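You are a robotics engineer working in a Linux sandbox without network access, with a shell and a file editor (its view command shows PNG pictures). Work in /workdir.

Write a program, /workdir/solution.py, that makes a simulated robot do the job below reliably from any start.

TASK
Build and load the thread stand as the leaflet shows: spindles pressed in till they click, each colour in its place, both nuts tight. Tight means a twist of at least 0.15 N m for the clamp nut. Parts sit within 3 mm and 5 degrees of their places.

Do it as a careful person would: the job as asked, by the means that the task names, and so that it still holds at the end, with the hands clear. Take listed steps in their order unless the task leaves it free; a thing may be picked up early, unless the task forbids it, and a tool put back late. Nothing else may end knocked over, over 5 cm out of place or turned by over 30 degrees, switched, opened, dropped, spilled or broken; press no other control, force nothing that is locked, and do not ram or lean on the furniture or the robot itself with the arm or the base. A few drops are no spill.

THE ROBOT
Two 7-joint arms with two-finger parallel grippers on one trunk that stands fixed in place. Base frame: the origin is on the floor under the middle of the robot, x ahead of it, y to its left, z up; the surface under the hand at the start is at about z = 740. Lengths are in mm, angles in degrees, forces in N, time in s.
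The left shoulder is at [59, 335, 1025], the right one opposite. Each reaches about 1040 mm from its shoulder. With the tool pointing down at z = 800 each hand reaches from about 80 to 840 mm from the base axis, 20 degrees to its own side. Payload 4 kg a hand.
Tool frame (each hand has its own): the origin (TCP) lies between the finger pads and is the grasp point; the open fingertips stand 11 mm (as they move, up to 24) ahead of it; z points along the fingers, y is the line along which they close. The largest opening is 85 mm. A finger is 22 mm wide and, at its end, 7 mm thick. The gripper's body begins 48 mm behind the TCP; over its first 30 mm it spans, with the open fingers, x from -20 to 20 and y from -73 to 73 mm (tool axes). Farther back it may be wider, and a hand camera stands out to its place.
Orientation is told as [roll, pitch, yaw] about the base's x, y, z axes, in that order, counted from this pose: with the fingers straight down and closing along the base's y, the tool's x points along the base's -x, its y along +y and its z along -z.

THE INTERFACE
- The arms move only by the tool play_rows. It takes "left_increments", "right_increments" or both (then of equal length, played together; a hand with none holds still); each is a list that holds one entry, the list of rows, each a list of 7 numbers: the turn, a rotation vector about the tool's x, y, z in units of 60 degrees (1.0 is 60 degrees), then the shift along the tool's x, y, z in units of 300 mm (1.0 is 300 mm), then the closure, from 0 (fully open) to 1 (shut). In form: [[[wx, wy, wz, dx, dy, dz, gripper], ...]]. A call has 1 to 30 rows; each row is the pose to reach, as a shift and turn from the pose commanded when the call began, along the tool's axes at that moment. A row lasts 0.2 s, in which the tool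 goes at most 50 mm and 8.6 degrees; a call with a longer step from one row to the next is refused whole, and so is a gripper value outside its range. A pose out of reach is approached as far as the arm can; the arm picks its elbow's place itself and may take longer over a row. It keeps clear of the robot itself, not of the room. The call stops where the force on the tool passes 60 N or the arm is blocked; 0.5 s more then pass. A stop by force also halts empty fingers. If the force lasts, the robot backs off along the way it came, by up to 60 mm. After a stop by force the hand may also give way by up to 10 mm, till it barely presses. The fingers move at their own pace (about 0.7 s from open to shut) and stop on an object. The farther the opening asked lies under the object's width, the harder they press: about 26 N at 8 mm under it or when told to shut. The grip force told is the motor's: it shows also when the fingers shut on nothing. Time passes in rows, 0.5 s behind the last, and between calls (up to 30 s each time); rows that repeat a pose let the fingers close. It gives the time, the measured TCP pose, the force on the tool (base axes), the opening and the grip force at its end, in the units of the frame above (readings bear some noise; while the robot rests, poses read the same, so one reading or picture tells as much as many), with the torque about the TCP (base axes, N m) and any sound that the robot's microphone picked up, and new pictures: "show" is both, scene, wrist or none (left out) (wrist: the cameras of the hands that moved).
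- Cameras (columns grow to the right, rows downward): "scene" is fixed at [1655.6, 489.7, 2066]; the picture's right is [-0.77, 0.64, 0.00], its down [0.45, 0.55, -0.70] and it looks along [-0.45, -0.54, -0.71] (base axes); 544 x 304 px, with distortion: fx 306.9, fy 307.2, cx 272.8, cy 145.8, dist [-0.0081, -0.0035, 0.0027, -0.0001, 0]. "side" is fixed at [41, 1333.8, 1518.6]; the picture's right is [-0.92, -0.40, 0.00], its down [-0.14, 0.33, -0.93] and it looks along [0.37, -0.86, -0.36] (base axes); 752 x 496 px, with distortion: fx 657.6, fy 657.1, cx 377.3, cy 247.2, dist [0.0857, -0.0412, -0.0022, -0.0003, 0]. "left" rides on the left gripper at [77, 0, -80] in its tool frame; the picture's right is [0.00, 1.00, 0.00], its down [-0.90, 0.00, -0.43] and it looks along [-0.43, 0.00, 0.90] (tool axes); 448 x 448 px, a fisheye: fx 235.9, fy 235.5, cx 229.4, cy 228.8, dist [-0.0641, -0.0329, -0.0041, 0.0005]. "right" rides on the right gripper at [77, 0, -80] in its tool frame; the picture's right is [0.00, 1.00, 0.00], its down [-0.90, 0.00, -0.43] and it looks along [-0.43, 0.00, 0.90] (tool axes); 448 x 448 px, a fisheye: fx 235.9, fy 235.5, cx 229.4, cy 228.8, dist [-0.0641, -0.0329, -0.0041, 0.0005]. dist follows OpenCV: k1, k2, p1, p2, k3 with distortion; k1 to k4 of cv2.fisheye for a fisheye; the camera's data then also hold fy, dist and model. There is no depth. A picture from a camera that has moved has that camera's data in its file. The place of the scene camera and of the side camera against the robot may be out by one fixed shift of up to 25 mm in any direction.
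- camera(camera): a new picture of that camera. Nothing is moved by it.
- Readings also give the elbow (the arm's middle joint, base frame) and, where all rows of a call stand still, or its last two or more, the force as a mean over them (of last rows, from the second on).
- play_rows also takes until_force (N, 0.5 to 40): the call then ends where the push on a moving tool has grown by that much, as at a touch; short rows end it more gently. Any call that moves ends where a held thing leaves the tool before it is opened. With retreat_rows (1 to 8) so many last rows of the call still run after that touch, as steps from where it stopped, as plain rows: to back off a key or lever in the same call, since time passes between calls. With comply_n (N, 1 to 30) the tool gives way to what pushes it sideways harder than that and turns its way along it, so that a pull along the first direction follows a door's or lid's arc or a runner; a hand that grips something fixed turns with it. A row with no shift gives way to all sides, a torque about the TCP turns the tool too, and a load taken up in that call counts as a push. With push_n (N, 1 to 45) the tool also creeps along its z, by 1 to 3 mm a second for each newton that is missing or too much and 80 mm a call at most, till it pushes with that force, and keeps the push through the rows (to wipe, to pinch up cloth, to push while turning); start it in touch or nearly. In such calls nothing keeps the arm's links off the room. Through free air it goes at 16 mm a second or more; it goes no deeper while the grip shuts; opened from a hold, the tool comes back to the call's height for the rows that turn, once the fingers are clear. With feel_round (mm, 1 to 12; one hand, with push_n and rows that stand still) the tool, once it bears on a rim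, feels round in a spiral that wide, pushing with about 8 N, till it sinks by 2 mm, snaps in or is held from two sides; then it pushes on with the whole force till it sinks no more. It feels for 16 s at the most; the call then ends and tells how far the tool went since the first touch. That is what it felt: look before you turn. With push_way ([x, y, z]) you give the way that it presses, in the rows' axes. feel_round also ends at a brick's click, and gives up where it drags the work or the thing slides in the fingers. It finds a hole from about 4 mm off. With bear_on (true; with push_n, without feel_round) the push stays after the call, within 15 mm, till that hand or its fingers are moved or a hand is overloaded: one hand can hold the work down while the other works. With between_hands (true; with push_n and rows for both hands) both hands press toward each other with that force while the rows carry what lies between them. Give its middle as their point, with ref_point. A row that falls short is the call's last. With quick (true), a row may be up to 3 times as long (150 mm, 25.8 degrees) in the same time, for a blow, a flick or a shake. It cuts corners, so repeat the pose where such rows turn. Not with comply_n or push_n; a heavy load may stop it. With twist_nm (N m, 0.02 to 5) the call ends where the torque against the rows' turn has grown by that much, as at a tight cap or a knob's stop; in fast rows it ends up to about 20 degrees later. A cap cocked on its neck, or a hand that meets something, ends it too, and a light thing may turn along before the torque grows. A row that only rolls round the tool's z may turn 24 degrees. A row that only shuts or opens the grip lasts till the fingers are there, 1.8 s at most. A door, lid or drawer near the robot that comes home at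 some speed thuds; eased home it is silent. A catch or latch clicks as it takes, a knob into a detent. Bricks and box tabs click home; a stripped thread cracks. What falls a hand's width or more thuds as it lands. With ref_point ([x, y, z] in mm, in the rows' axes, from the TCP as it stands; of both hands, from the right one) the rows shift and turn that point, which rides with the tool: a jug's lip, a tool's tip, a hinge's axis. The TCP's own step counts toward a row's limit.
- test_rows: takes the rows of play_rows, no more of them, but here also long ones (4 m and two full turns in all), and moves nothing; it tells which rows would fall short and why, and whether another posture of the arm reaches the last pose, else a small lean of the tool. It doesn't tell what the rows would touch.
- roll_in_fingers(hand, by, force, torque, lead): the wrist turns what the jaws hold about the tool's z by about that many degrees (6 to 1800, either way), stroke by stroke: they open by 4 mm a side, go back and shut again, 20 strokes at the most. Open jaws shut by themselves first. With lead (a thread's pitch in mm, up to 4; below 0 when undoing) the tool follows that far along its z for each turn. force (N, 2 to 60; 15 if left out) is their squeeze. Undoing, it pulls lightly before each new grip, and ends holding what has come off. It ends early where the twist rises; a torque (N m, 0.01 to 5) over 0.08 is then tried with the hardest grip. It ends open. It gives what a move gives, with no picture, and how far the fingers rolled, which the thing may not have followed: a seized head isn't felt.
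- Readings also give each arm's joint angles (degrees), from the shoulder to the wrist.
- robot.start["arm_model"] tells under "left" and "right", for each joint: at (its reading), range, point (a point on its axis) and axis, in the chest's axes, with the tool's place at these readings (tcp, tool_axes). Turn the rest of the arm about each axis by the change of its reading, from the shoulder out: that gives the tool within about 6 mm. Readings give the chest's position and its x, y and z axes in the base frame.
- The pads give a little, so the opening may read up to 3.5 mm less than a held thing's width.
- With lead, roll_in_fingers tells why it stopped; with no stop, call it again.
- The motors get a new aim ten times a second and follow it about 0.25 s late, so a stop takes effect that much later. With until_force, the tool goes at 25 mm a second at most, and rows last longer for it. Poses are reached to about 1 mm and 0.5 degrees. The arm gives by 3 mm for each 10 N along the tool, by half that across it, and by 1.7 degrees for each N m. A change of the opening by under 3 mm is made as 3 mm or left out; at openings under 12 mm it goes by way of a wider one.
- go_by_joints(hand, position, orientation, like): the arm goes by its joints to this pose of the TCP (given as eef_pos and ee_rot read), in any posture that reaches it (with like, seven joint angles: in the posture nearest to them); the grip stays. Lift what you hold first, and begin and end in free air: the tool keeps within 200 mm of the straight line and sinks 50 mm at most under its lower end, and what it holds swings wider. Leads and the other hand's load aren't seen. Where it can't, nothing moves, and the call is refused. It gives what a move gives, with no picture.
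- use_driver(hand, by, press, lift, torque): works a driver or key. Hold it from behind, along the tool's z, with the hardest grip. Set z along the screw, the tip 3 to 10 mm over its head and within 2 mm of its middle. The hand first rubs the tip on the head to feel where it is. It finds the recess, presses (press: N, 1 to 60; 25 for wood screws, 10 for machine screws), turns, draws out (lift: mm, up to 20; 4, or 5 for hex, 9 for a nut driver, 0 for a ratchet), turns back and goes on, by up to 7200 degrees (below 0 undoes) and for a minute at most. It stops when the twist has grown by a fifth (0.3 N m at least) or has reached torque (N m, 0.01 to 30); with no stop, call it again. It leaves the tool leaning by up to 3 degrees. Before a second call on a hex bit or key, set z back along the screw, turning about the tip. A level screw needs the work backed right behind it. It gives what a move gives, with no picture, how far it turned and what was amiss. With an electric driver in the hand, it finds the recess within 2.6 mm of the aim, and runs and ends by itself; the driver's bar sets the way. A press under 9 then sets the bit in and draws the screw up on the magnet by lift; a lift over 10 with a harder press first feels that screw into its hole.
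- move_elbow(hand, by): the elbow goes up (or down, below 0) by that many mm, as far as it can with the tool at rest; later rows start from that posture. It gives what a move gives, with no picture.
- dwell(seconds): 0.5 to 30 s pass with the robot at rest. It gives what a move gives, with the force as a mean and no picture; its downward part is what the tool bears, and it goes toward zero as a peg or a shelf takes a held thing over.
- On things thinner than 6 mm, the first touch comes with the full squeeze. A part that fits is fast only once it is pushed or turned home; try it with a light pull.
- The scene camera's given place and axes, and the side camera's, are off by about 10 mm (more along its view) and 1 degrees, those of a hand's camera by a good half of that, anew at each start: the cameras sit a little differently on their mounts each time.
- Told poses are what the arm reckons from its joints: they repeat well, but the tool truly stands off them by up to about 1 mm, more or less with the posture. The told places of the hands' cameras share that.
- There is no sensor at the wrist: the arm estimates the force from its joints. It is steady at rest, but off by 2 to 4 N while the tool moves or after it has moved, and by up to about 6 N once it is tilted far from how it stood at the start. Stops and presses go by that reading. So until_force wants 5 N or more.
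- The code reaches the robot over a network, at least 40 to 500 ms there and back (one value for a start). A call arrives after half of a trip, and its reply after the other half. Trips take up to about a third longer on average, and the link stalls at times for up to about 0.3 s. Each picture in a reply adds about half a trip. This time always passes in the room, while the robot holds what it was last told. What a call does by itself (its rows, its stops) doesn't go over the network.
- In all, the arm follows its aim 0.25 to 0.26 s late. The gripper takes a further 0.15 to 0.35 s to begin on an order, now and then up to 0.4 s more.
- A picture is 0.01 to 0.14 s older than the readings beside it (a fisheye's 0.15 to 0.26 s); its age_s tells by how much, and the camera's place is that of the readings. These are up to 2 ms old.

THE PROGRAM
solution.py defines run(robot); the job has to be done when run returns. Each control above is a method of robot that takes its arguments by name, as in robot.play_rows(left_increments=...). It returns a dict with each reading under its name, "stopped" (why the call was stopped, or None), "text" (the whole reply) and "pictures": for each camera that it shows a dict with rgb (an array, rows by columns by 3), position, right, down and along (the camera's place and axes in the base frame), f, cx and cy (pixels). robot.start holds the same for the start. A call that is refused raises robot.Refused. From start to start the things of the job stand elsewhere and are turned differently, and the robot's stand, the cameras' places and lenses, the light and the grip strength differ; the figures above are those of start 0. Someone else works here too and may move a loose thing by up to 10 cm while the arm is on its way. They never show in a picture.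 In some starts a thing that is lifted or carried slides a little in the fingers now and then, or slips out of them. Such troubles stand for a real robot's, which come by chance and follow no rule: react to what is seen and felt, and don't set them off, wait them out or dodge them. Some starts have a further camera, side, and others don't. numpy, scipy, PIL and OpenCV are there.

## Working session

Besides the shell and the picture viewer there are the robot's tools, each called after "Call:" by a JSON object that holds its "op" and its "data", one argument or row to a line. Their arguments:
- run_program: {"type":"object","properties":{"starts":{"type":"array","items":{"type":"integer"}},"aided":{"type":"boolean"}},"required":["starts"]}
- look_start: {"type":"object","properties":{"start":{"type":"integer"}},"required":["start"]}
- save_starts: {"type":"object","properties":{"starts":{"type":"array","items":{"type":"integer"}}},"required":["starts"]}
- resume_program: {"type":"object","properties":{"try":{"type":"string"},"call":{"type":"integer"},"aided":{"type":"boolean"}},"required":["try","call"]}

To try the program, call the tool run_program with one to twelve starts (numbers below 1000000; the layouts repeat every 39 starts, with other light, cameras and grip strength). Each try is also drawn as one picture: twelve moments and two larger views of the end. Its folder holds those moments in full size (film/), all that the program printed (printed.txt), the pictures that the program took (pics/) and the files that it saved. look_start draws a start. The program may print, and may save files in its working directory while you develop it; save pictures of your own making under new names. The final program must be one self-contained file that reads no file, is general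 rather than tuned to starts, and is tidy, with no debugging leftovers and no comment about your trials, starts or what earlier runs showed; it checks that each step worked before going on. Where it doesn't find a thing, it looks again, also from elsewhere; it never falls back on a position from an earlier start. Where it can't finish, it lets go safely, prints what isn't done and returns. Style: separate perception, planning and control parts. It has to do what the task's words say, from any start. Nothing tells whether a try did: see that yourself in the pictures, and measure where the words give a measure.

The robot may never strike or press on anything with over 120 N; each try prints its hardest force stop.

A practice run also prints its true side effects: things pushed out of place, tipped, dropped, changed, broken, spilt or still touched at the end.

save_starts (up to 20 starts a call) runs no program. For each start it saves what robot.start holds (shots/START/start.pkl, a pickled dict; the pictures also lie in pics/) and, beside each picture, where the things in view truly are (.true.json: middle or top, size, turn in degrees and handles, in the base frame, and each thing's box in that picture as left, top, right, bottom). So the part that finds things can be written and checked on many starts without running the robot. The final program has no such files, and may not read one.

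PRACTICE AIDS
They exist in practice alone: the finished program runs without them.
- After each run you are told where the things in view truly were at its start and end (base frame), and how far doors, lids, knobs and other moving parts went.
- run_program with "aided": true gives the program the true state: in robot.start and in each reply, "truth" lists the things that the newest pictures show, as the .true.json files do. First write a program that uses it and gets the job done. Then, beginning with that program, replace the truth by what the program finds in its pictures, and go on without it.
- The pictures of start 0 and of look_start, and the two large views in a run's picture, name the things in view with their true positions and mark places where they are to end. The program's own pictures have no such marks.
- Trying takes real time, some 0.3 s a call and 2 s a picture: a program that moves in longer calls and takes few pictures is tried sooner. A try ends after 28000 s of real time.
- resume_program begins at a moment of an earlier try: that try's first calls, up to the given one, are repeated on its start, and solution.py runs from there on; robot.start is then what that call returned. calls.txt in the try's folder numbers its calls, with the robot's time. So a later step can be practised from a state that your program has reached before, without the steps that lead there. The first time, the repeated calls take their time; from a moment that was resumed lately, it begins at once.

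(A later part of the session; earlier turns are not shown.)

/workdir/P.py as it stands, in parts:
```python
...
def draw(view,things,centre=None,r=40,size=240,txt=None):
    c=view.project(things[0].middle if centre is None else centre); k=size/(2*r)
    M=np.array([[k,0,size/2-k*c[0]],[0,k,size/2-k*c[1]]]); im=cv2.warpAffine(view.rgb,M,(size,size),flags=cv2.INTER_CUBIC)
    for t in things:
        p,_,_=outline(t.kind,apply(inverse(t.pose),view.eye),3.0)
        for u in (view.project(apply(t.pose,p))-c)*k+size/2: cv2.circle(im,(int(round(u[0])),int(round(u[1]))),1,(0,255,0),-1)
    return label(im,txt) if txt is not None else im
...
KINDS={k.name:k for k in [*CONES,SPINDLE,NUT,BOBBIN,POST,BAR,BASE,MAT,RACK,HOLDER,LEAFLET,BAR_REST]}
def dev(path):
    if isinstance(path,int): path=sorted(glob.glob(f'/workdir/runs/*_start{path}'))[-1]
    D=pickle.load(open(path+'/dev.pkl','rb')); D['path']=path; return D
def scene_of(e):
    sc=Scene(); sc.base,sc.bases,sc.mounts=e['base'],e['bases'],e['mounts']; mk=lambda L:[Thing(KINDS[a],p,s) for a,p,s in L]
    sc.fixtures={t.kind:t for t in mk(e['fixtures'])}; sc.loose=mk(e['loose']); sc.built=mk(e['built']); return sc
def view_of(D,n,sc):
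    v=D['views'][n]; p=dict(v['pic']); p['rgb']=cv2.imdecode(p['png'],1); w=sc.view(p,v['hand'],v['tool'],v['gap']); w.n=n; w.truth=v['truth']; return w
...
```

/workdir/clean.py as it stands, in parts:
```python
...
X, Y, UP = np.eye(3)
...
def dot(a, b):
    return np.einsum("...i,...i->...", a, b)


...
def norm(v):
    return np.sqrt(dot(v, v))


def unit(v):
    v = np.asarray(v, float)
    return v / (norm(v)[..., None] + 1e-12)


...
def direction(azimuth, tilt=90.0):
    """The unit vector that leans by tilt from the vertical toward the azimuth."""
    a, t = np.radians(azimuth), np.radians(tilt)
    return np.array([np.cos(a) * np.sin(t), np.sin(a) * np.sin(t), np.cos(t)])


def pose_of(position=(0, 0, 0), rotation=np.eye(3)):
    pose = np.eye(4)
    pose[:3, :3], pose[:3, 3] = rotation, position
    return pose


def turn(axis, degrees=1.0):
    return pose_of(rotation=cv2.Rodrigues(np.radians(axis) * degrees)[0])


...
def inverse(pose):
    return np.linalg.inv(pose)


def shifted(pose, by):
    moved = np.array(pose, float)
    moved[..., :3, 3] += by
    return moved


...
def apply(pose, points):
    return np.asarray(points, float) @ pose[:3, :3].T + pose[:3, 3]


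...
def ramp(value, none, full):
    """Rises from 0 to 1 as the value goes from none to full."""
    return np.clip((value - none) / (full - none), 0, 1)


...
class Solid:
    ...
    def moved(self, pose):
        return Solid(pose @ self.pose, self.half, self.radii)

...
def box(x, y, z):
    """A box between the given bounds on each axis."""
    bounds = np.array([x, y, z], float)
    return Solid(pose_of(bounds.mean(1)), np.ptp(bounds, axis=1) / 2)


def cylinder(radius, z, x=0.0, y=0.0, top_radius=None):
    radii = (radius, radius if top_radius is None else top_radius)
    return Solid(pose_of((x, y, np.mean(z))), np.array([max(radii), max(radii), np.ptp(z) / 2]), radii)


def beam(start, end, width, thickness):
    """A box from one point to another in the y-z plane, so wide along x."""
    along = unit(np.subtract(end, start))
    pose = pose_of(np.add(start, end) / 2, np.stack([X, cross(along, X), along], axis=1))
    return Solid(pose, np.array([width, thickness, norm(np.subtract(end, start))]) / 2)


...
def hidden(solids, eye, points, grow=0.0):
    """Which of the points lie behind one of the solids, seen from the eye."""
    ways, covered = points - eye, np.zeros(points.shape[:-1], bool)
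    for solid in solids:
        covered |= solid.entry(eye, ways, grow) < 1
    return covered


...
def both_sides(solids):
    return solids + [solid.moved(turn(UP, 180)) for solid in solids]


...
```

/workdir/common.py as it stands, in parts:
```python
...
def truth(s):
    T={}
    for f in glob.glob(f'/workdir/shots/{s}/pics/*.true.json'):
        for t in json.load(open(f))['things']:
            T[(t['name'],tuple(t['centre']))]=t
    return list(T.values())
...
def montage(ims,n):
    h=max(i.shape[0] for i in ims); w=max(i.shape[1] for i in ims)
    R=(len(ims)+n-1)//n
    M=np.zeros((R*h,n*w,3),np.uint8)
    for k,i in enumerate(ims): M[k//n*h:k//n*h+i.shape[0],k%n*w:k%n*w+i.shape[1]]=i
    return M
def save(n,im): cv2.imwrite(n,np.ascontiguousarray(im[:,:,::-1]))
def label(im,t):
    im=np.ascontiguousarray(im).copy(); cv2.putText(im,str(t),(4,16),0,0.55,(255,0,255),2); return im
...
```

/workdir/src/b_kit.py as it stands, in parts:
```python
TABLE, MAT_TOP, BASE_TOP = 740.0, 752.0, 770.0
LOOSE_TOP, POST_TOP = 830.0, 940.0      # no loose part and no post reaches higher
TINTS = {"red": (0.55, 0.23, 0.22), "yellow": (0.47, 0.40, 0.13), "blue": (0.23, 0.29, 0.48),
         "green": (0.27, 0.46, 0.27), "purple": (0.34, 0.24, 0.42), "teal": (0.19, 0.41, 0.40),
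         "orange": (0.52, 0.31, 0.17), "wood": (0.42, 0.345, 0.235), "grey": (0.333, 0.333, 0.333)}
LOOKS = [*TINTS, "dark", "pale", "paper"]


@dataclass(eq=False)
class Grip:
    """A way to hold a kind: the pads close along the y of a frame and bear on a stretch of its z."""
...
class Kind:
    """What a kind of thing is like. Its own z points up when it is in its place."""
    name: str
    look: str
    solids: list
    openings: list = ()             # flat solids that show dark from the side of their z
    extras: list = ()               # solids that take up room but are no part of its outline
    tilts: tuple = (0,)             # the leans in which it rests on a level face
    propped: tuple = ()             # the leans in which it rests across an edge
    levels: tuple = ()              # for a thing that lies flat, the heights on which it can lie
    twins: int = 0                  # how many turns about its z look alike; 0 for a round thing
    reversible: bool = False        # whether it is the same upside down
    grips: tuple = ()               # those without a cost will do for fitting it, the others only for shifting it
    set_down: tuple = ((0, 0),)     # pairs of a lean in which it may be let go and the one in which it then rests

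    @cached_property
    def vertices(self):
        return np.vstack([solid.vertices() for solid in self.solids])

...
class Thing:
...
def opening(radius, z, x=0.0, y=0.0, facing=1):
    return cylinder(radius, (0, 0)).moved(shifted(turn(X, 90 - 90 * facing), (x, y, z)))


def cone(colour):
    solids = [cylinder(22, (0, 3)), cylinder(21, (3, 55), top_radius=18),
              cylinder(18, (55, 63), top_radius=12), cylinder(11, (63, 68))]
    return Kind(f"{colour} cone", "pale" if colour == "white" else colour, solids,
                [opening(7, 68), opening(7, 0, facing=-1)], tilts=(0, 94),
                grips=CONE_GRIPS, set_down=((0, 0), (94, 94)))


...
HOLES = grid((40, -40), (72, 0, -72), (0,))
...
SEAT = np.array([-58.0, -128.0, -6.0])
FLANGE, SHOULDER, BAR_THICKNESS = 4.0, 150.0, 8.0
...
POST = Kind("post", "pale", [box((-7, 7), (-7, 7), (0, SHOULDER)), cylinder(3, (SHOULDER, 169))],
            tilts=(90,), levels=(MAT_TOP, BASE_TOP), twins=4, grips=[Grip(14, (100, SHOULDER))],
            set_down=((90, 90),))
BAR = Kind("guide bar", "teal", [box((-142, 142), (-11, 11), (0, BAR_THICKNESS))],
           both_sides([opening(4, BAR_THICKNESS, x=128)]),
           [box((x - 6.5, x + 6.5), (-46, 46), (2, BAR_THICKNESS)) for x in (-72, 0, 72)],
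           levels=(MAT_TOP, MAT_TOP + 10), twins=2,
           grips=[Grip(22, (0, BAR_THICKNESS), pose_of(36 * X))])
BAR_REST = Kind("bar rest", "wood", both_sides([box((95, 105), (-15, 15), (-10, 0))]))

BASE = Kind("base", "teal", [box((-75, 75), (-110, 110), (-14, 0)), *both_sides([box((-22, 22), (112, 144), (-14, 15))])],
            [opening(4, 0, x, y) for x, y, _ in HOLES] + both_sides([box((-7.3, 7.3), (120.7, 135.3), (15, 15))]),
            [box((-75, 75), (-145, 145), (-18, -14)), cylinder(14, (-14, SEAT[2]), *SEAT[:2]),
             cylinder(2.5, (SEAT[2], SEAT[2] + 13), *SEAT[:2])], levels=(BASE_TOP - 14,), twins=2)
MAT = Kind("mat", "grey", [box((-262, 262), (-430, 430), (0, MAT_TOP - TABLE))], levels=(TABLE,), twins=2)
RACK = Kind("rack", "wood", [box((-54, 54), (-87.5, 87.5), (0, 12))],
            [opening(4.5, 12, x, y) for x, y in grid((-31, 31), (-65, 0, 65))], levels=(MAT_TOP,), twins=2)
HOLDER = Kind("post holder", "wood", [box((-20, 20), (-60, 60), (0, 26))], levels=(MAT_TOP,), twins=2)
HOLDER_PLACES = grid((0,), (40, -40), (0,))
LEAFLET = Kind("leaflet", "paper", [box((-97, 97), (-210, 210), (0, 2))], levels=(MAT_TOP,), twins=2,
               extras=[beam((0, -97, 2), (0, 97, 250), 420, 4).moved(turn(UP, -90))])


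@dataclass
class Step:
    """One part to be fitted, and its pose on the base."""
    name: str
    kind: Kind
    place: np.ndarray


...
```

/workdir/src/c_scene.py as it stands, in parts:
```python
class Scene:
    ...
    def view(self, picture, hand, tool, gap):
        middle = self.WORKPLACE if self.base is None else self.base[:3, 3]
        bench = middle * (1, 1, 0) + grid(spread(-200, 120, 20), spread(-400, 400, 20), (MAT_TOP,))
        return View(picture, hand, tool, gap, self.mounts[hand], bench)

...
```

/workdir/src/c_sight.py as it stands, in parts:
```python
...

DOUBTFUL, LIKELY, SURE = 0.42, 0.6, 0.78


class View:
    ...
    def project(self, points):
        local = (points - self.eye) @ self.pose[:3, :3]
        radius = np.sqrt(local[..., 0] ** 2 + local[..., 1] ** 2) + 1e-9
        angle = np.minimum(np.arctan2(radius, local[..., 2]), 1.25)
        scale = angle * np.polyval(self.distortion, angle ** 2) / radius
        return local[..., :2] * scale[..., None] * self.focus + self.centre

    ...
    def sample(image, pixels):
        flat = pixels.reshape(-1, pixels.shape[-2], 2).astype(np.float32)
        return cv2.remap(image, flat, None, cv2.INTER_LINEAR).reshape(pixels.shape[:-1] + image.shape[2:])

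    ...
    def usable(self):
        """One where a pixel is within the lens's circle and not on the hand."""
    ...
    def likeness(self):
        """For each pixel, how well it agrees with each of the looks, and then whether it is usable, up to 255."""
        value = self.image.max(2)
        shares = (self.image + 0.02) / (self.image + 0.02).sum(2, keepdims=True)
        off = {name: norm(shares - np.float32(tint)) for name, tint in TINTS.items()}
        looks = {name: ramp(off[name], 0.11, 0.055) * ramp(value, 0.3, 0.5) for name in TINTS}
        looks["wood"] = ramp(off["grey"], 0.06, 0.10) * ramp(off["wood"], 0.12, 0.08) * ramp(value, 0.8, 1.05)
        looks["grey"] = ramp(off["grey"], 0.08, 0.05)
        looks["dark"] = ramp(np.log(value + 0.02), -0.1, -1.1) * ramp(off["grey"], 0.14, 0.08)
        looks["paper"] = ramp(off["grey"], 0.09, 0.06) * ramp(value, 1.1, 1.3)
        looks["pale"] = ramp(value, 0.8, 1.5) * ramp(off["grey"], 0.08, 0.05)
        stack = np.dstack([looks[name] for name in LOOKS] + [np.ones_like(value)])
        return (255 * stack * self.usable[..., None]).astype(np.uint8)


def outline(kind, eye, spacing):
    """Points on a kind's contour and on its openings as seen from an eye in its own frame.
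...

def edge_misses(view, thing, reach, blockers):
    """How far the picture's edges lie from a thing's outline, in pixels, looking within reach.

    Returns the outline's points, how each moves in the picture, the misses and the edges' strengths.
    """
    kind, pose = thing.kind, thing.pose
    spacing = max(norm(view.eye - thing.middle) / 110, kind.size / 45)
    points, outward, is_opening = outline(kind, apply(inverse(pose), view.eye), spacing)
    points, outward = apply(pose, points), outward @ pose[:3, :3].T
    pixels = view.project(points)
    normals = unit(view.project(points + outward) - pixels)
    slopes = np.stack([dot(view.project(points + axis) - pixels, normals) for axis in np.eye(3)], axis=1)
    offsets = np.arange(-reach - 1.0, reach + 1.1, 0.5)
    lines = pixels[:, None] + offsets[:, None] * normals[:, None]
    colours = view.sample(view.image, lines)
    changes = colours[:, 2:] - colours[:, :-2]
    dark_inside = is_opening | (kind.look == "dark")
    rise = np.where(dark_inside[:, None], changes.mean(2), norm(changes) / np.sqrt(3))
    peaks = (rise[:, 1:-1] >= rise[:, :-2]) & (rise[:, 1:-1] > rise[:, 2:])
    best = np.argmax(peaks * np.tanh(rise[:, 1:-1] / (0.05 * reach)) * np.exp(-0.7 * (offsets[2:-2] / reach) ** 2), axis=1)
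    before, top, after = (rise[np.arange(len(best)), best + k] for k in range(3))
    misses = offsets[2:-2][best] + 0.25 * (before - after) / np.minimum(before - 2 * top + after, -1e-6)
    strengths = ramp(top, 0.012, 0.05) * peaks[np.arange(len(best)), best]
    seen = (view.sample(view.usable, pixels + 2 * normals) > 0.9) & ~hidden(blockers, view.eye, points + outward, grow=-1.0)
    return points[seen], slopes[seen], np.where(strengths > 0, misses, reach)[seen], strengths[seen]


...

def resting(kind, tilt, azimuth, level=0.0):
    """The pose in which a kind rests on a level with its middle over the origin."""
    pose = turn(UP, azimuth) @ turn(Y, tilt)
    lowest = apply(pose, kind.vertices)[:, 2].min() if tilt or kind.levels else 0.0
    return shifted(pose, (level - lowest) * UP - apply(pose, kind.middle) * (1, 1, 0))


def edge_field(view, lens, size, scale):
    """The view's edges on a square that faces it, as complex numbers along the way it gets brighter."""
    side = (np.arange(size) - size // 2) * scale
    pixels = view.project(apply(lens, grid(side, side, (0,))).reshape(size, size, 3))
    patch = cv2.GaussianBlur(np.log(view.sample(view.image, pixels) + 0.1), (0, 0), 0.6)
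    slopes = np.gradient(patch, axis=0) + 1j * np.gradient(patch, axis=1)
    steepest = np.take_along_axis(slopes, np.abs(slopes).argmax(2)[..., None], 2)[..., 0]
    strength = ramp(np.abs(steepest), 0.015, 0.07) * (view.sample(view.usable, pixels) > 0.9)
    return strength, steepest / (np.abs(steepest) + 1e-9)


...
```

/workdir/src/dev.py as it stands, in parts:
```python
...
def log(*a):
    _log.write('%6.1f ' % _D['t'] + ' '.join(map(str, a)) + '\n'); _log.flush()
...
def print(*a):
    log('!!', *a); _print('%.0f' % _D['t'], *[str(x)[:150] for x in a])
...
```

View /workdir/v/a.png

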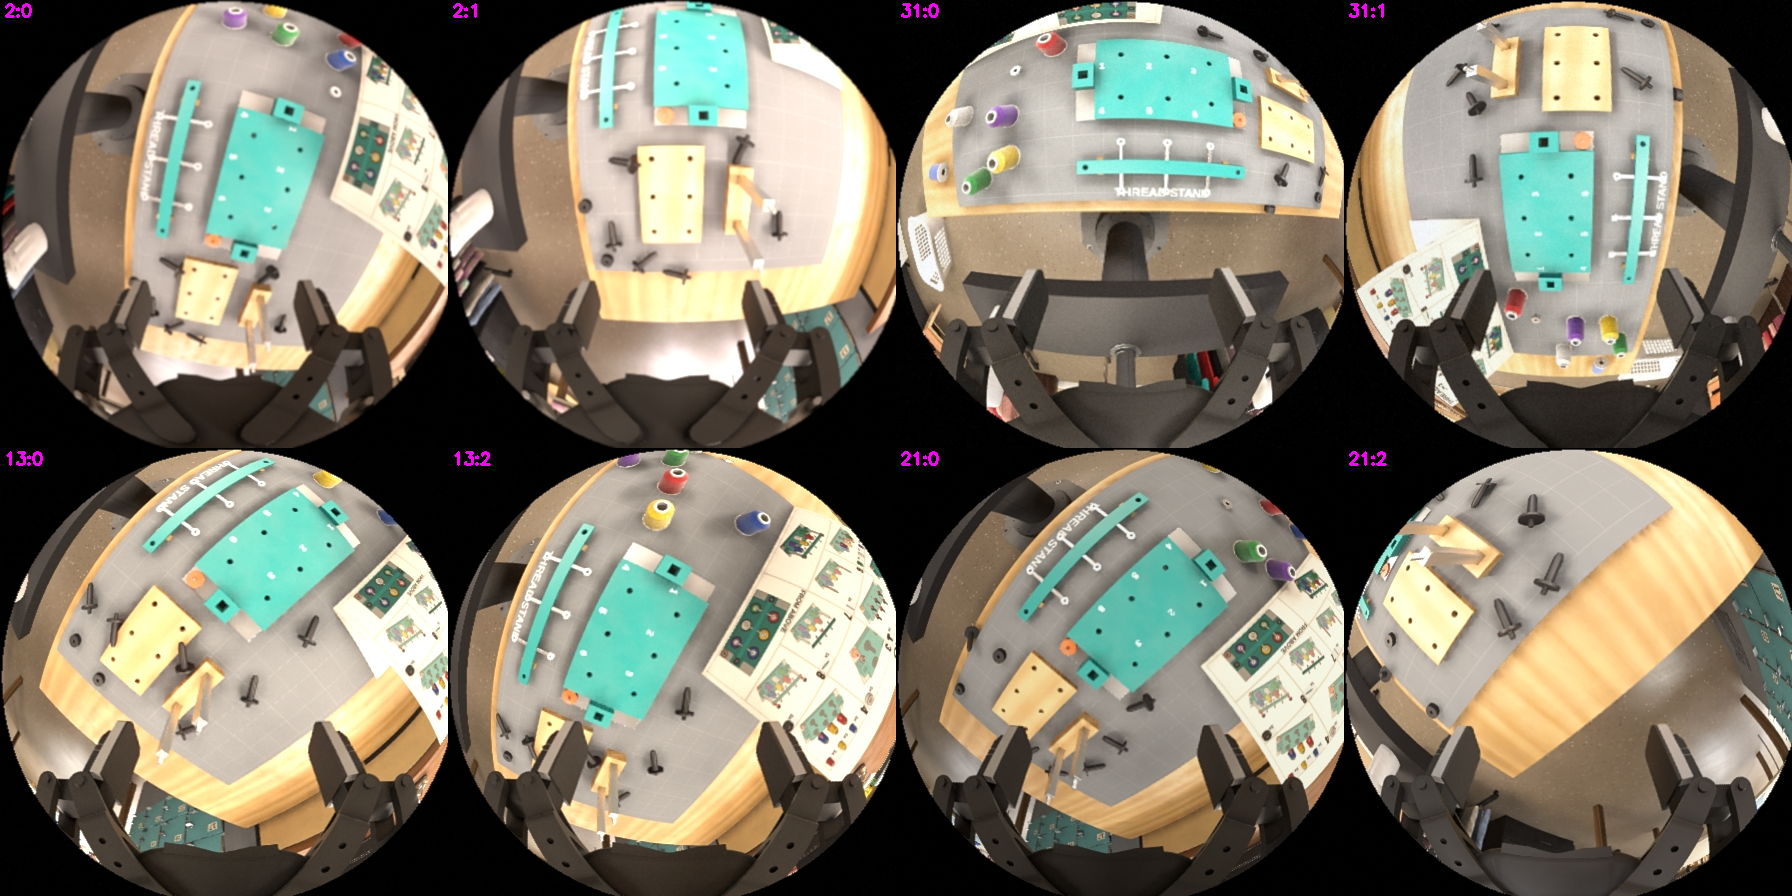

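```bash
cd /workdir && for s in 0 3 5 6 9 12 17 20; do echo "== $s"; grep -E "PLAN|hold view|left the tool" runs/014_start$s/log.txt | awk '/PLAN/{n=$3" "$4" "$5} /hold view/{gsub(/[\[\],]/," "); if (($11*$11+$12*$12+$13*$13)>7) print $1,n,"view",$4,$11,$12,$13,$15} /left the tool/{print $1,n,"DROP"}' | tr '\n' ';'; echo; done; python3 -c "
from common import *
for s in range(39):
    T=truth(s); bar=[t for t in T if 'bar' in t['name']][0]; 
    print(s,[ (np.array(t['centre'])-bar['centre']).round().tolist() for t in T if 'post' in t['name']],bar.get('yaw'),end=' | ') if s%6==0 else None
print(set(str(sorted((np.array(t['centre'])-[b for b in truth(s) if 'bar' in b['name']][0]['centre']).round().tolist() for t in truth(s) if 'post' in t['name'])) for s in range(39)))
print(cv2.__version__, hasattr(cv2,'createLineSegmentDetector'))
print(truth(0)[0])
"
```

```text
== 0

== 3
154.7 spindle 2 right view 25 0.8 3.5 -1.0 41/39;782.7 the left post view 90 -0.2 -14.7 -34.3 13/1;850.3 the left post view 100 -2.9 0.6 8.7 4/0;1049.2 the left post view 152 -0.3 0.0 -18.3 179/1;1087.3 the left post view 153 15.6 -0.0 -8.5 107/79;1115.4 the left post view 156 0.4 -3.6 -19.1 173/2;1142.8 the left post view 157 16.6 0.3 -2.8 101/77;1171.2 the left post view 160 0.6 -4.7 -18.0 171/0;1197.0 the left post view 161 16.8 0.3 7.6 84/78;1225.9 the left post view 164 0.9 -4.8 -18.9 174/2;1253.9 the left post view 165 14.1 0.0 -5.5 103/78;1276.5 the left post view 168 -0.0 -4.6 -17.7 174/2;1304.0 the left post view 169 13.7 0.9 -5.1 103/76;
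== 5
574.8 the blue cone DROP;574.8 the blue cone DROP;652.6 the blue cone view 70 1.5 0.1 -3.3 0/0;684.0 the blue cone view 71 1.9 3.3 -0.7 96/94;892.9 the right post DROP;892.9 the right post DROP;
== 6
871.7 the guide bar view 96 0.3 6.9 -5.5 0/0;902.6 the guide bar view 97 0.1 -7.1 -6.2 0/0;927.0 the guide bar view 100 0.3 -6.3 -3.0 0/0;
== 9
617.6 the green cone view 77 -12.6 3.1 -19.9 32/0;630.4 the green cone view 78 -3.2 -7.1 -16.0 82/0;
== 12
713.9 the bobbin left view 78 -2.6 -0.2 -1.0 35/35;956.6 the purple cone view 99 -0.6 -0.2 -3.0 0/0;
== 17
142.8 spindle 2 left view 25 -2.7 0.1 -2.3 6/0;189.3 spindle 2 left view 29 -4.4 -0.2 2.1 5/0;217.1 spindle 2 left view 30 -1.5 0.5 6.5 88/74;
== 20

0 [[218.0, -230.0, 70.0], [218.0, -310.0, 70.0]] -90.0 | 6 [[218.0, -230.0, 70.0], [218.0, -310.0, 70.0]] -90.0 | 12 [[218.0, -230.0, 70.0], [218.0, -310.0, 70.0]] -90.0 | 18 [[218.0, -230.0, 70.0], [218.0, -310.0, 70.0]] -90.0 | 24 [[218.0, -230.0, 70.0], [218.0, -310.0, 70.0]] -90.0 | 30 [[218.0, -230.0, 70.0], [218.0, -310.0, 70.0]] -90.0 | 36 [[218.0, -230.0, 70.0], [218.0, -310.0, 70.0]] -90.0 | {'[[218.0, -310.0, 70.0], [218.0, -230.0, 70.0]]'}
4.12.0 True
{'name': 'red mini cone', 'centre': [403.0, 362.0, 786.0], 'size': [44.0, 42.0, 68.0], 'yaw': -179.0, 'tilt': 0, 'foot_top_z': [752.0, 820.0], 'box': [328, 98, 377, 138]}
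```

```bash
cd /workdir && export OMP_NUM_THREADS=1 && cat > t21.py <<'E'
from P import *
ims=[]
for a in sys.argv[1:]:
    s,n=map(int,a.split(':'))
    D=dev(s); ims.append(label(cv2.imdecode(D['views'][n]['pic']['png'],1),f'{s}:{n}'))
save('v/a.png',montage(ims,4 if len(ims) not in (3,6,9) else 3))
E
python3 t21.py 3:91 3:92 3:93 3:102 3:103 3:104 5:89 5:90 5:91
```

```text
(no output)
```

View /workdir/v/a.png

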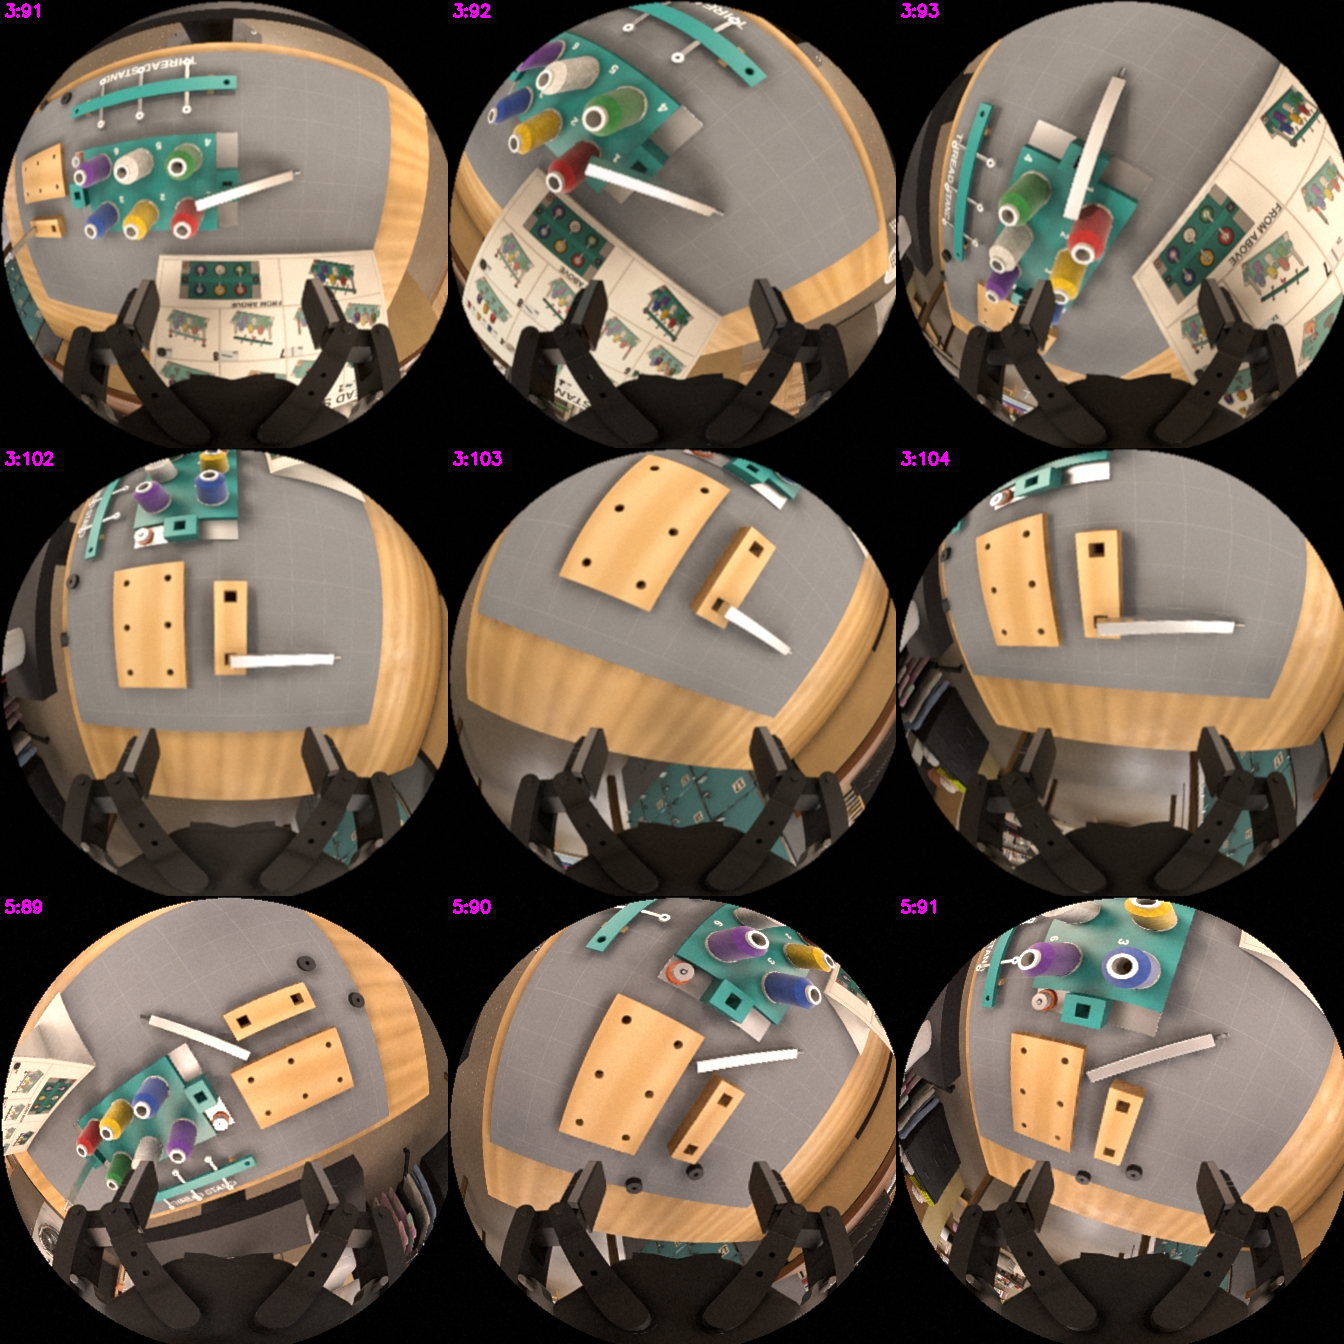

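```bash
cd /workdir && export OMP_NUM_THREADS=1 && cat > t22.py <<'E'
from P import *
# gallery of hold views with nominal outline
ims=[]
def hold_event(D,n): return [e for e in D['events'] if e['name']=='hold' and e['views'][0]==n][0]
if __name__=='__main__':
  for a in sys.argv[1:]:
    s,n=map(int,a.split(':')); D=dev(s); e=hold_event(D,n); sc=scene_of(e); v=view_of(D,n,sc)
    th=Thing(KINDS[e['kind']],v.tool@inverse(e['hold']))
    ims.append(draw(v,[th],apply(v.tool,(0,0,20)),r=130,size=360,txt=a))
  save('v/a.png',montage(ims,5))
E
python3 - <<'E'
from P import *
for s in (0,9): print([(e['views'][0],e['kind'][:6]) for e in dev(s)['events'] if e['name']=='hold'])
E
python3 t22.py 9:77 9:78 3:90 3:100 3:152 5:70 5:71 6:96 17:25 17:29 3:25 12:78 12:99 0:41 0:38
```

```text
[(22, 'spindl'), (25, 'spindl'), (28, 'spindl'), (35, 'spindl'), (38, 'spindl'), (41, 'spindl'), (49, 'spindl'), (56, 'spindl'), (59, 'spindl'), (66, 'spindl'), (69, 'bobbin'), (77, 'red co'), (80, 'yellow'), (83, 'blue c'), (86, 'green '), (89, 'white '), (92, 'purple'), (95, 'post'), (98, 'post'), (101, 'guide '), (104, 'nut'), (107, 'nut')]
[(22, 'spindl'), (25, 'spindl'), (28, 'spindl'), (31, 'spindl'), (34, 'spindl'), (37, 'spindl'), (40, 'spindl'), (48, 'spindl'), (51, 'spindl'), (59, 'spindl'), (62, 'spindl'), (65, 'bobbin'), (68, 'red co'), (71, 'yellow'), (74, 'blue c'), (77, 'green '), (78, 'green '), (84, 'green '), (87, 'white '), (90, 'purple'), (93, 'post'), (96, 'post'), (99, 'guide '), (102, 'nut'), (105, 'nut'), (108, 'nut'), (115, 'nut')]
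```

View /workdir/v/a.png

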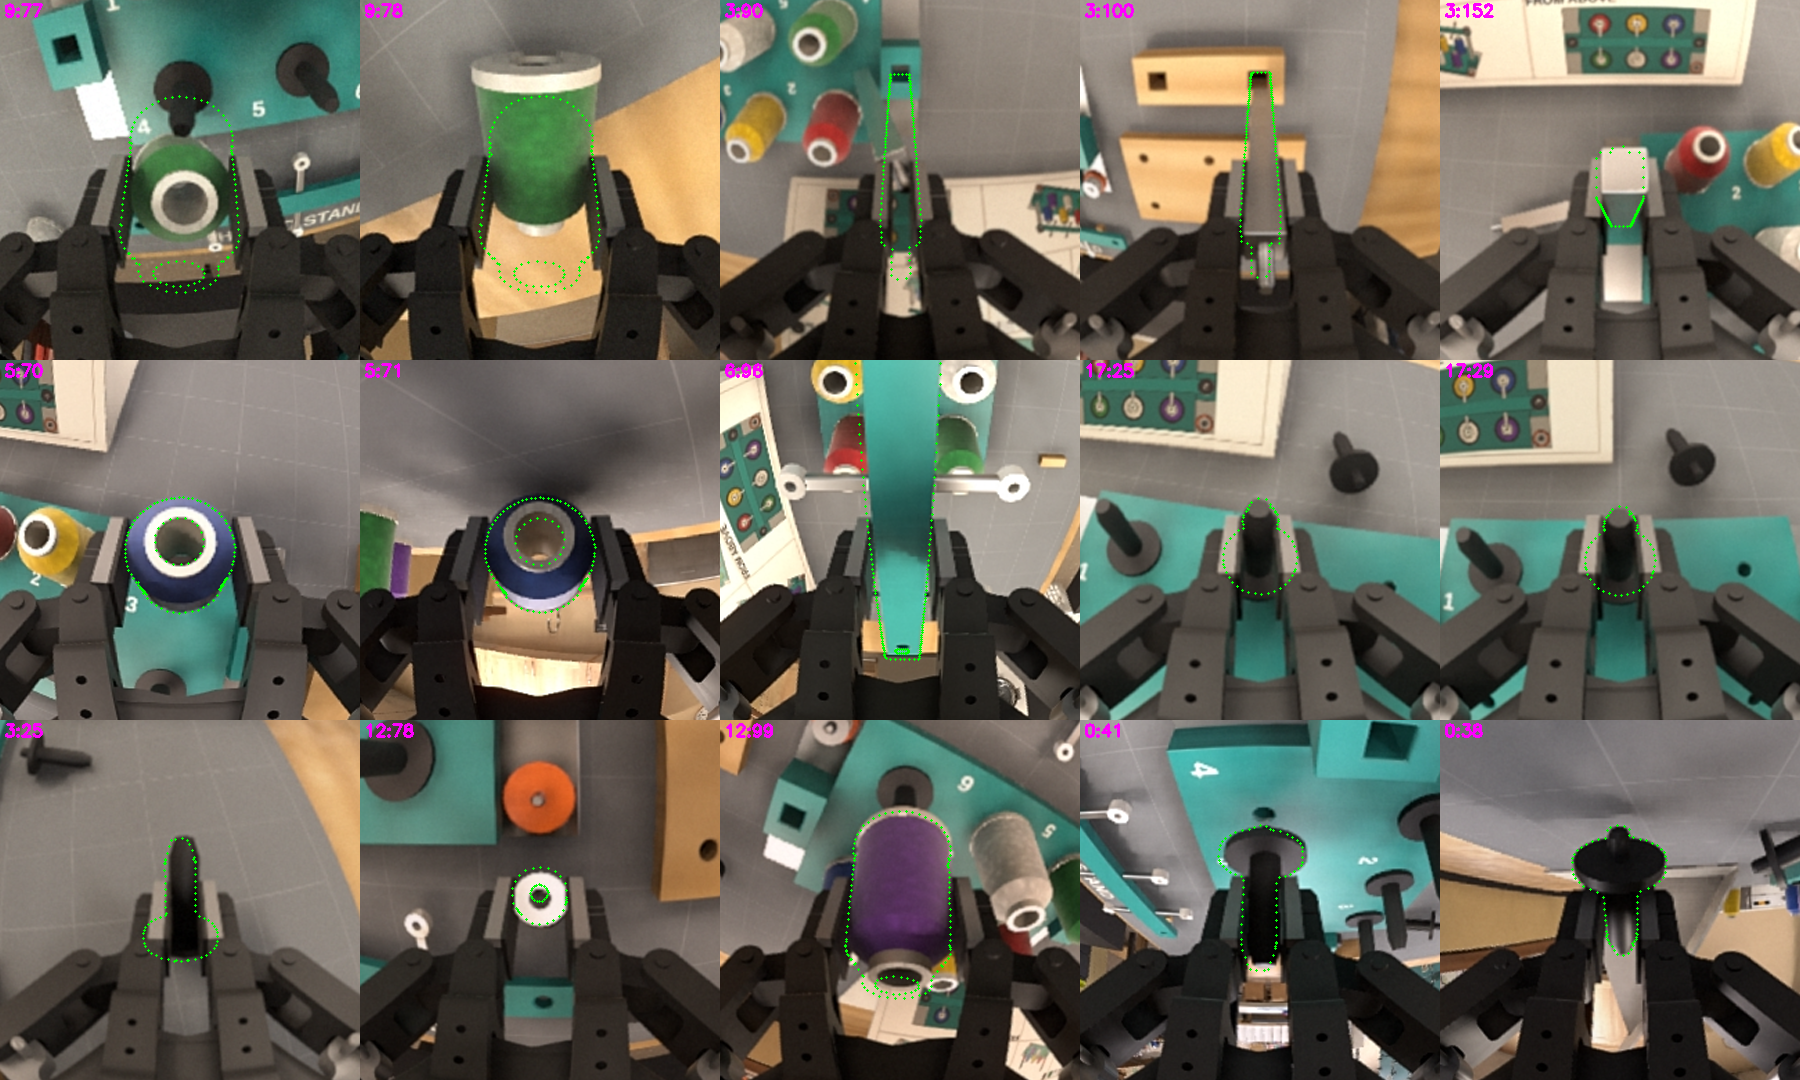

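```bash
cd /workdir && cp -r src old/src_014 && python3 - <<'E'
import re
p='src/b_kit.py'; s=open(p).read()
a=s.index('BAR_REST = Kind'); b=s.index('@dataclass\nclass Step')
s=s[:a]+'''BASE = Kind("base", "teal",
            [box((-75, 75), (-110, 110), (-14, 0)), *both_sides([box((-22, 22), (112, 144), (-14, 15))])],
            [opening(4, 0, x, y) for x, y, _ in HOLES] + both_sides([box((-7.3, 7.3), (120.7, 135.3), (15, 15))]),
            [box((-75, 75), (-145, 145), (-18, -14)), cylinder(14, (-14, SEAT[2]), *SEAT[:2]),
             cylinder(2.5, (SEAT[2], SEAT[2] + 13), *SEAT[:2])], twins=2)

# The base is of one piece with its mat and the mat's fixtures. These are given in the base's own frame.
MAT = box((-214.5, 309.5), (-430, 430), (-30, -18))
LETTERING = box((-210, -100), (-142, 142), (-19, -18))
RACK = box((-103, 5), (-352.5, -177.5), (-18, -4.5))
HOLDER = box((45, 85), (-330, -210), (-18, 8))
BAR_RESTS = [box((-168, -138), (y - 5, y + 5), (-18, -8)) for y in (-100, 100)]
LEAFLET = [box((131, 325), (5, 425), (-18, -16)),
           beam((0, 131, -16), (0, 325, 232), 420, 4).moved(shifted(turn(UP, -90), 215 * Y))]
FIXTURES = [*BASE.solids, *BASE.extras, MAT, RACK, HOLDER, *BAR_RESTS, *LEAFLET]
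STORES = [(POST, pose_of((65, -230, -18))), (POST, pose_of((65, -310, -18))),
          (BAR, shifted(turn(UP, 90), (-153, 0, -8)))]


'''+s[b:]
s=s.replace('''    levels: tuple = ()              # for a thing that lies flat, the heights on which it can lie
''','')
s=s.replace('''            tilts=(90,), levels=(MAT_TOP, BASE_TOP), twins=4, grips=[Grip(14, (100, SHOULDER))],
            set_down=((90, 90),))''','''            tilts=(0, 90), twins=4, set_down=((0, 0), (90, 90)),
            grips=[Grip(14, (100, SHOULDER)), Grip(14, (50, 100), cost=3), Grip(14, (0, 50), cost=5)])''')
s=s.replace('''           levels=(MAT_TOP, MAT_TOP + 10), twins=2,
           grips=[Grip(22, (0, BAR_THICKNESS), pose_of(36 * X))])
''','''           twins=2, grips=[Grip(22, (0, BAR_THICKNESS), pose_of(36 * X))])
''')
s=s.replace('''facing=-1)], tilts=(0, 94),
                grips''','''facing=-1)], tilts=(0, 94), propped=(70, 115, 180),
                grips''')
s=s.replace('''TINTS = {"red": (0.55, 0.23, 0.22), "yellow": (0.47, 0.40, 0.13), "blue": (0.23, 0.29, 0.48),
         "green": (0.27, 0.46, 0.27), "purple": (0.34, 0.24, 0.42), "teal": (0.19, 0.41, 0.40),
         "orange": (0.52, 0.31, 0.17), "wood": (0.42, 0.345, 0.235), "grey": (0.333, 0.333, 0.333)}
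LOOKS = [*TINTS, "dark", "pale", "paper"]''','''TINTS = {"red": (0.55, 0.23, 0.22), "yellow": (0.47, 0.40, 0.13), "blue": (0.23, 0.29, 0.48),
         "green": (0.27, 0.46, 0.27), "purple": (0.34, 0.24, 0.42), "teal": (0.19, 0.41, 0.40)}
LOOKS = [*TINTS, "dark", "pale"]''')
open(p,'w').write(s)

p='src/c_sight.py'; s=open(p).read()
s=s.replace('''        off = {name: norm(shares - np.float32(tint)) for name, tint in TINTS.items()}
        looks = {name: ramp(off[name], 0.11, 0.055) * ramp(value, 0.3, 0.5) for name in TINTS}
        looks["wood"] = ramp(off["grey"], 0.06, 0.10) * ramp(off["wood"], 0.12, 0.08) * ramp(value, 0.8, 1.05)
        looks["grey"] = ramp(off["grey"], 0.08, 0.05)
        looks["dark"] = ramp(np.log(value + 0.02), -0.1, -1.1) * ramp(off["grey"], 0.14, 0.08)
        looks["paper"] = ramp(off["grey"], 0.09, 0.06) * ramp(value, 1.1, 1.3)
        looks["pale"] = ramp(value, 0.8, 1.5) * ramp(off["grey"], 0.08, 0.05)
        stack = np.dstack([looks[name] for name in LOOKS] + [np.ones_like(value)])
        return (255 * stack * self.usable[..., None]).astype(np.uint8)
''','''        tinted = norm(shares - np.float32(1 / 3))
        looks = [ramp(norm(shares - np.float32(tint)), 0.11, 0.055) * ramp(value, 0.3, 0.5) for tint in TINTS.values()]
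        dark = ramp(np.log(value + 0.02), -0.1, -1.1) * ramp(tinted, 0.14, 0.08)
        pale = ramp(value, 0.8, 1.5) * ramp(tinted, 0.08, 0.05)
        return (255 * np.dstack([*looks, dark, pale, np.ones_like(value)]) * self.usable[..., None]).astype(np.uint8)

    @cached_property
    def edges(self):
        """For each pixel the strength of its edge, times the cosine and the sine of twice its direction."""
        strength, way = edges_in(self.image.transpose(1, 0, 2), 0.012, 0.05)
        doubled = ndimage.gaussian_filter(strength * way ** 2, 1.2).T * (self.usable > 0.9)
        return np.dstack([doubled.real, doubled.imag]).astype(np.float32)

    def agreement(self, points, outward, shifts):
        """How well each point lies on an edge that faces outward, from -1 to 1, after each of the shifts."""
        x, y = np.moveaxis(unit(self.project(points + outward) - self.project(points)), -1, 0)
        edges = self.sample(self.edges, self.project(points + shifts[:, None]))
        return edges[..., 0] * (x ** 2 - y ** 2) + edges[..., 1] * 2 * x * y


def edges_in(image, faint, clear):
    """The strength of the edge at each pixel, and the way in which it gets brighter as a complex number."""
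    image = cv2.GaussianBlur(np.log(image + 0.1), (0, 0), 0.6)
    slopes = np.gradient(image, axis=0) + 1j * np.gradient(image, axis=1)
    steepest = np.take_along_axis(slopes, np.abs(slopes).argmax(2)[..., None], 2)[..., 0]
    return ramp(np.abs(steepest), faint, clear), steepest / (np.abs(steepest) + 1e-9)
''')
s=s.replace('''    patch = cv2.GaussianBlur(np.log(view.sample(view.image, pixels) + 0.1), (0, 0), 0.6)
    slopes = np.gradient(patch, axis=0) + 1j * np.gradient(patch, axis=1)
    steepest = np.take_along_axis(slopes, np.abs(slopes).argmax(2)[..., None], 2)[..., 0]
    strength = ramp(np.abs(steepest), 0.015, 0.07) * (view.sample(view.usable, pixels) > 0.9)
    return strength, steepest / (np.abs(steepest) + 1e-9)
''','''    strength, way = edges_in(view.sample(view.image, pixels), 0.015, 0.07)
    return strength * (view.sample(view.usable, pixels) > 0.9), way
''')
s=s.replace('''    """How far the picture's edges lie from a thing's outline, in pixels, looking within reach.

    Returns the outline's points, how each moves in the picture, the misses and the edges' strengths.
    """
    kind, pose = thing.kind, thing.pose
    spacing = max(norm(view.eye - thing.middle) / 110, kind.size / 45)
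    points, outward, is_opening = outline(kind, apply(inverse(pose), view.eye), spacing)
    points, outward = apply(pose, points), outward @ pose[:3, :3].T
    pixels = view.project(points)
    normals = unit(view.project(points + outward) - pixels)
    slopes = np.stack([dot(view.project(points + axis) - pixels, normals) for axis in np.eye(3)], axis=1)
    offsets = np.arange(-reach - 1.0, reach + 1.1, 0.5)
    lines = pixels[:, None] + offsets[:, None] * normals[:, None]
    colours = view.sample(view.image, lines)
    changes = colours[:, 2:] - colours[:, :-2]
    dark_inside = is_opening | (kind.look == "dark")
    rise = np.where(dark_inside[:, None], changes.mean(2), norm(changes) / np.sqrt(3))
    peaks = (rise[:, 1:-1] >= rise[:, :-2]) & (rise[:, 1:-1] > rise[:, 2:])
    best = np.argmax(peaks * np.tanh(rise[:, 1:-1] / (0.05 * reach)) * np.exp(-0.7 * (offsets[2:-2] / reach) ** 2), axis=1)
''','''    """How far the picture's edges lie from a thing's outline, looking within reach.

    This is counted in pixels or, from close by, in steps of the size to which the shapes are known.
    Returns the outline's points, how each moves in the picture, the misses and the edges' strengths.
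    """
    points, outward, is_opening = outline_in(view, thing)
    pixels = view.project(points)
    normals = unit(view.project(points + outward) - pixels)
    grain = np.maximum(SHAPE_ERROR * view.focus[0] / norm(points - view.eye), 1)[:, None]
    slopes = np.stack([dot(view.project(points + axis) - pixels, normals) for axis in np.eye(3)], axis=1) / grain
    offsets = np.arange(-reach - 1.0, reach + 1.1, 0.5)
    colours = view.sample(view.image, pixels[:, None] + offsets[:, None] * (grain * normals)[:, None])
    changes = colours[:, 2:] - colours[:, :-2]
    dark_inside = is_opening | (thing.kind.look == "dark")
    rise = np.where(dark_inside[:, None], changes.mean(2), norm(changes) / np.sqrt(3))
    peaks = (rise[:, 1:-1] >= rise[:, :-2]) & (rise[:, 1:-1] > rise[:, 2:])
    nearness = np.exp(-0.7 * (offsets[2:-2] / reach) ** 2)
    best = np.argmax(peaks * np.tanh(rise[:, 1:-1] / (0.05 * reach)) * nearness, axis=1)
''')
s=s.replace('''    seen = (view.sample(view.usable, pixels + 2 * normals) > 0.9) & ~hidden(blockers, view.eye, points + outward, grow=-1.0)
''','''    seen = view.sample(view.usable, pixels + 2 * normals) > 0.9
    seen &= ~hidden(blockers, view.eye, points + outward, grow=-1.0)
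''')
s=s.replace('''def edge_misses(view, thing''','''def outline_in(view, thing):
    """The outline of a thing as a view has it, in the robot's frame."""
    spacing = max(norm(view.eye - thing.middle) / 110, thing.kind.size / 45)
    points, outward, is_opening = outline(thing.kind, apply(inverse(thing.pose), view.eye), spacing)
    return apply(thing.pose, points), outward @ thing.pose[:3, :3].T, is_opening


def edge_misses(view, thing''')
s=s.replace('''DOUBTFUL, LIKELY, SURE = 0.42, 0.6, 0.78
''','''DOUBTFUL, LIKELY, SURE = 0.42, 0.6, 0.78
SHAPE_ERROR = 0.9
''')
s=s.replace("if tilt or kind.levels else 0.0","if tilt else 0.0")
s=s.replace('''def resting(kind''','''def best_shift(thing, views, shifts):
    """The thing at whichever of the shifts lays its outline best on the edges in the views."""
    scores = np.mean([view.agreement(*outline_in(view, thing)[:2], shifts).mean(1) for view in views], axis=0)
    return Thing(thing.kind, shifted(thing.pose, shifts[scores.argmax()]), scores.max())


def resting(kind''')
open(p,'w').write(s)
E
grep -n "levels" src/*.py
```

```text
src/c_scene.py:78:                    self.fixtures.setdefault(BAR_REST, Thing(BAR_REST, shifted(thing.pose, (BAR.levels[1] - thing.pose[2, 3]) * UP)))
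src/c_scene.py:84:        if kind.levels:
src/c_sight.py:216:def guesses(kind, views, places, levels, count=3):
src/c_sight.py:217:    """The few stances, at any of the places and levels, whose outlines lie best on the views' edges."""
src/c_sight.py:222:    shifts = np.vstack([places + level * UP for level in levels])
src/c_sight.py:256:    feet = apply(pose, kind.skin if kind.levels else kind.vertices if tilt else np.zeros((1, 3)))
src/c_sight.py:320:            for level in kind.levels:
src/c_sight.py:325:        return fitted(thing, self.views, (8, 8, 0.5 if len(kind.levels) == 1 else 5, 0.05, 0.05, 3), blockers, reaches=(8, 6, 4, 3, 2, 2))
```

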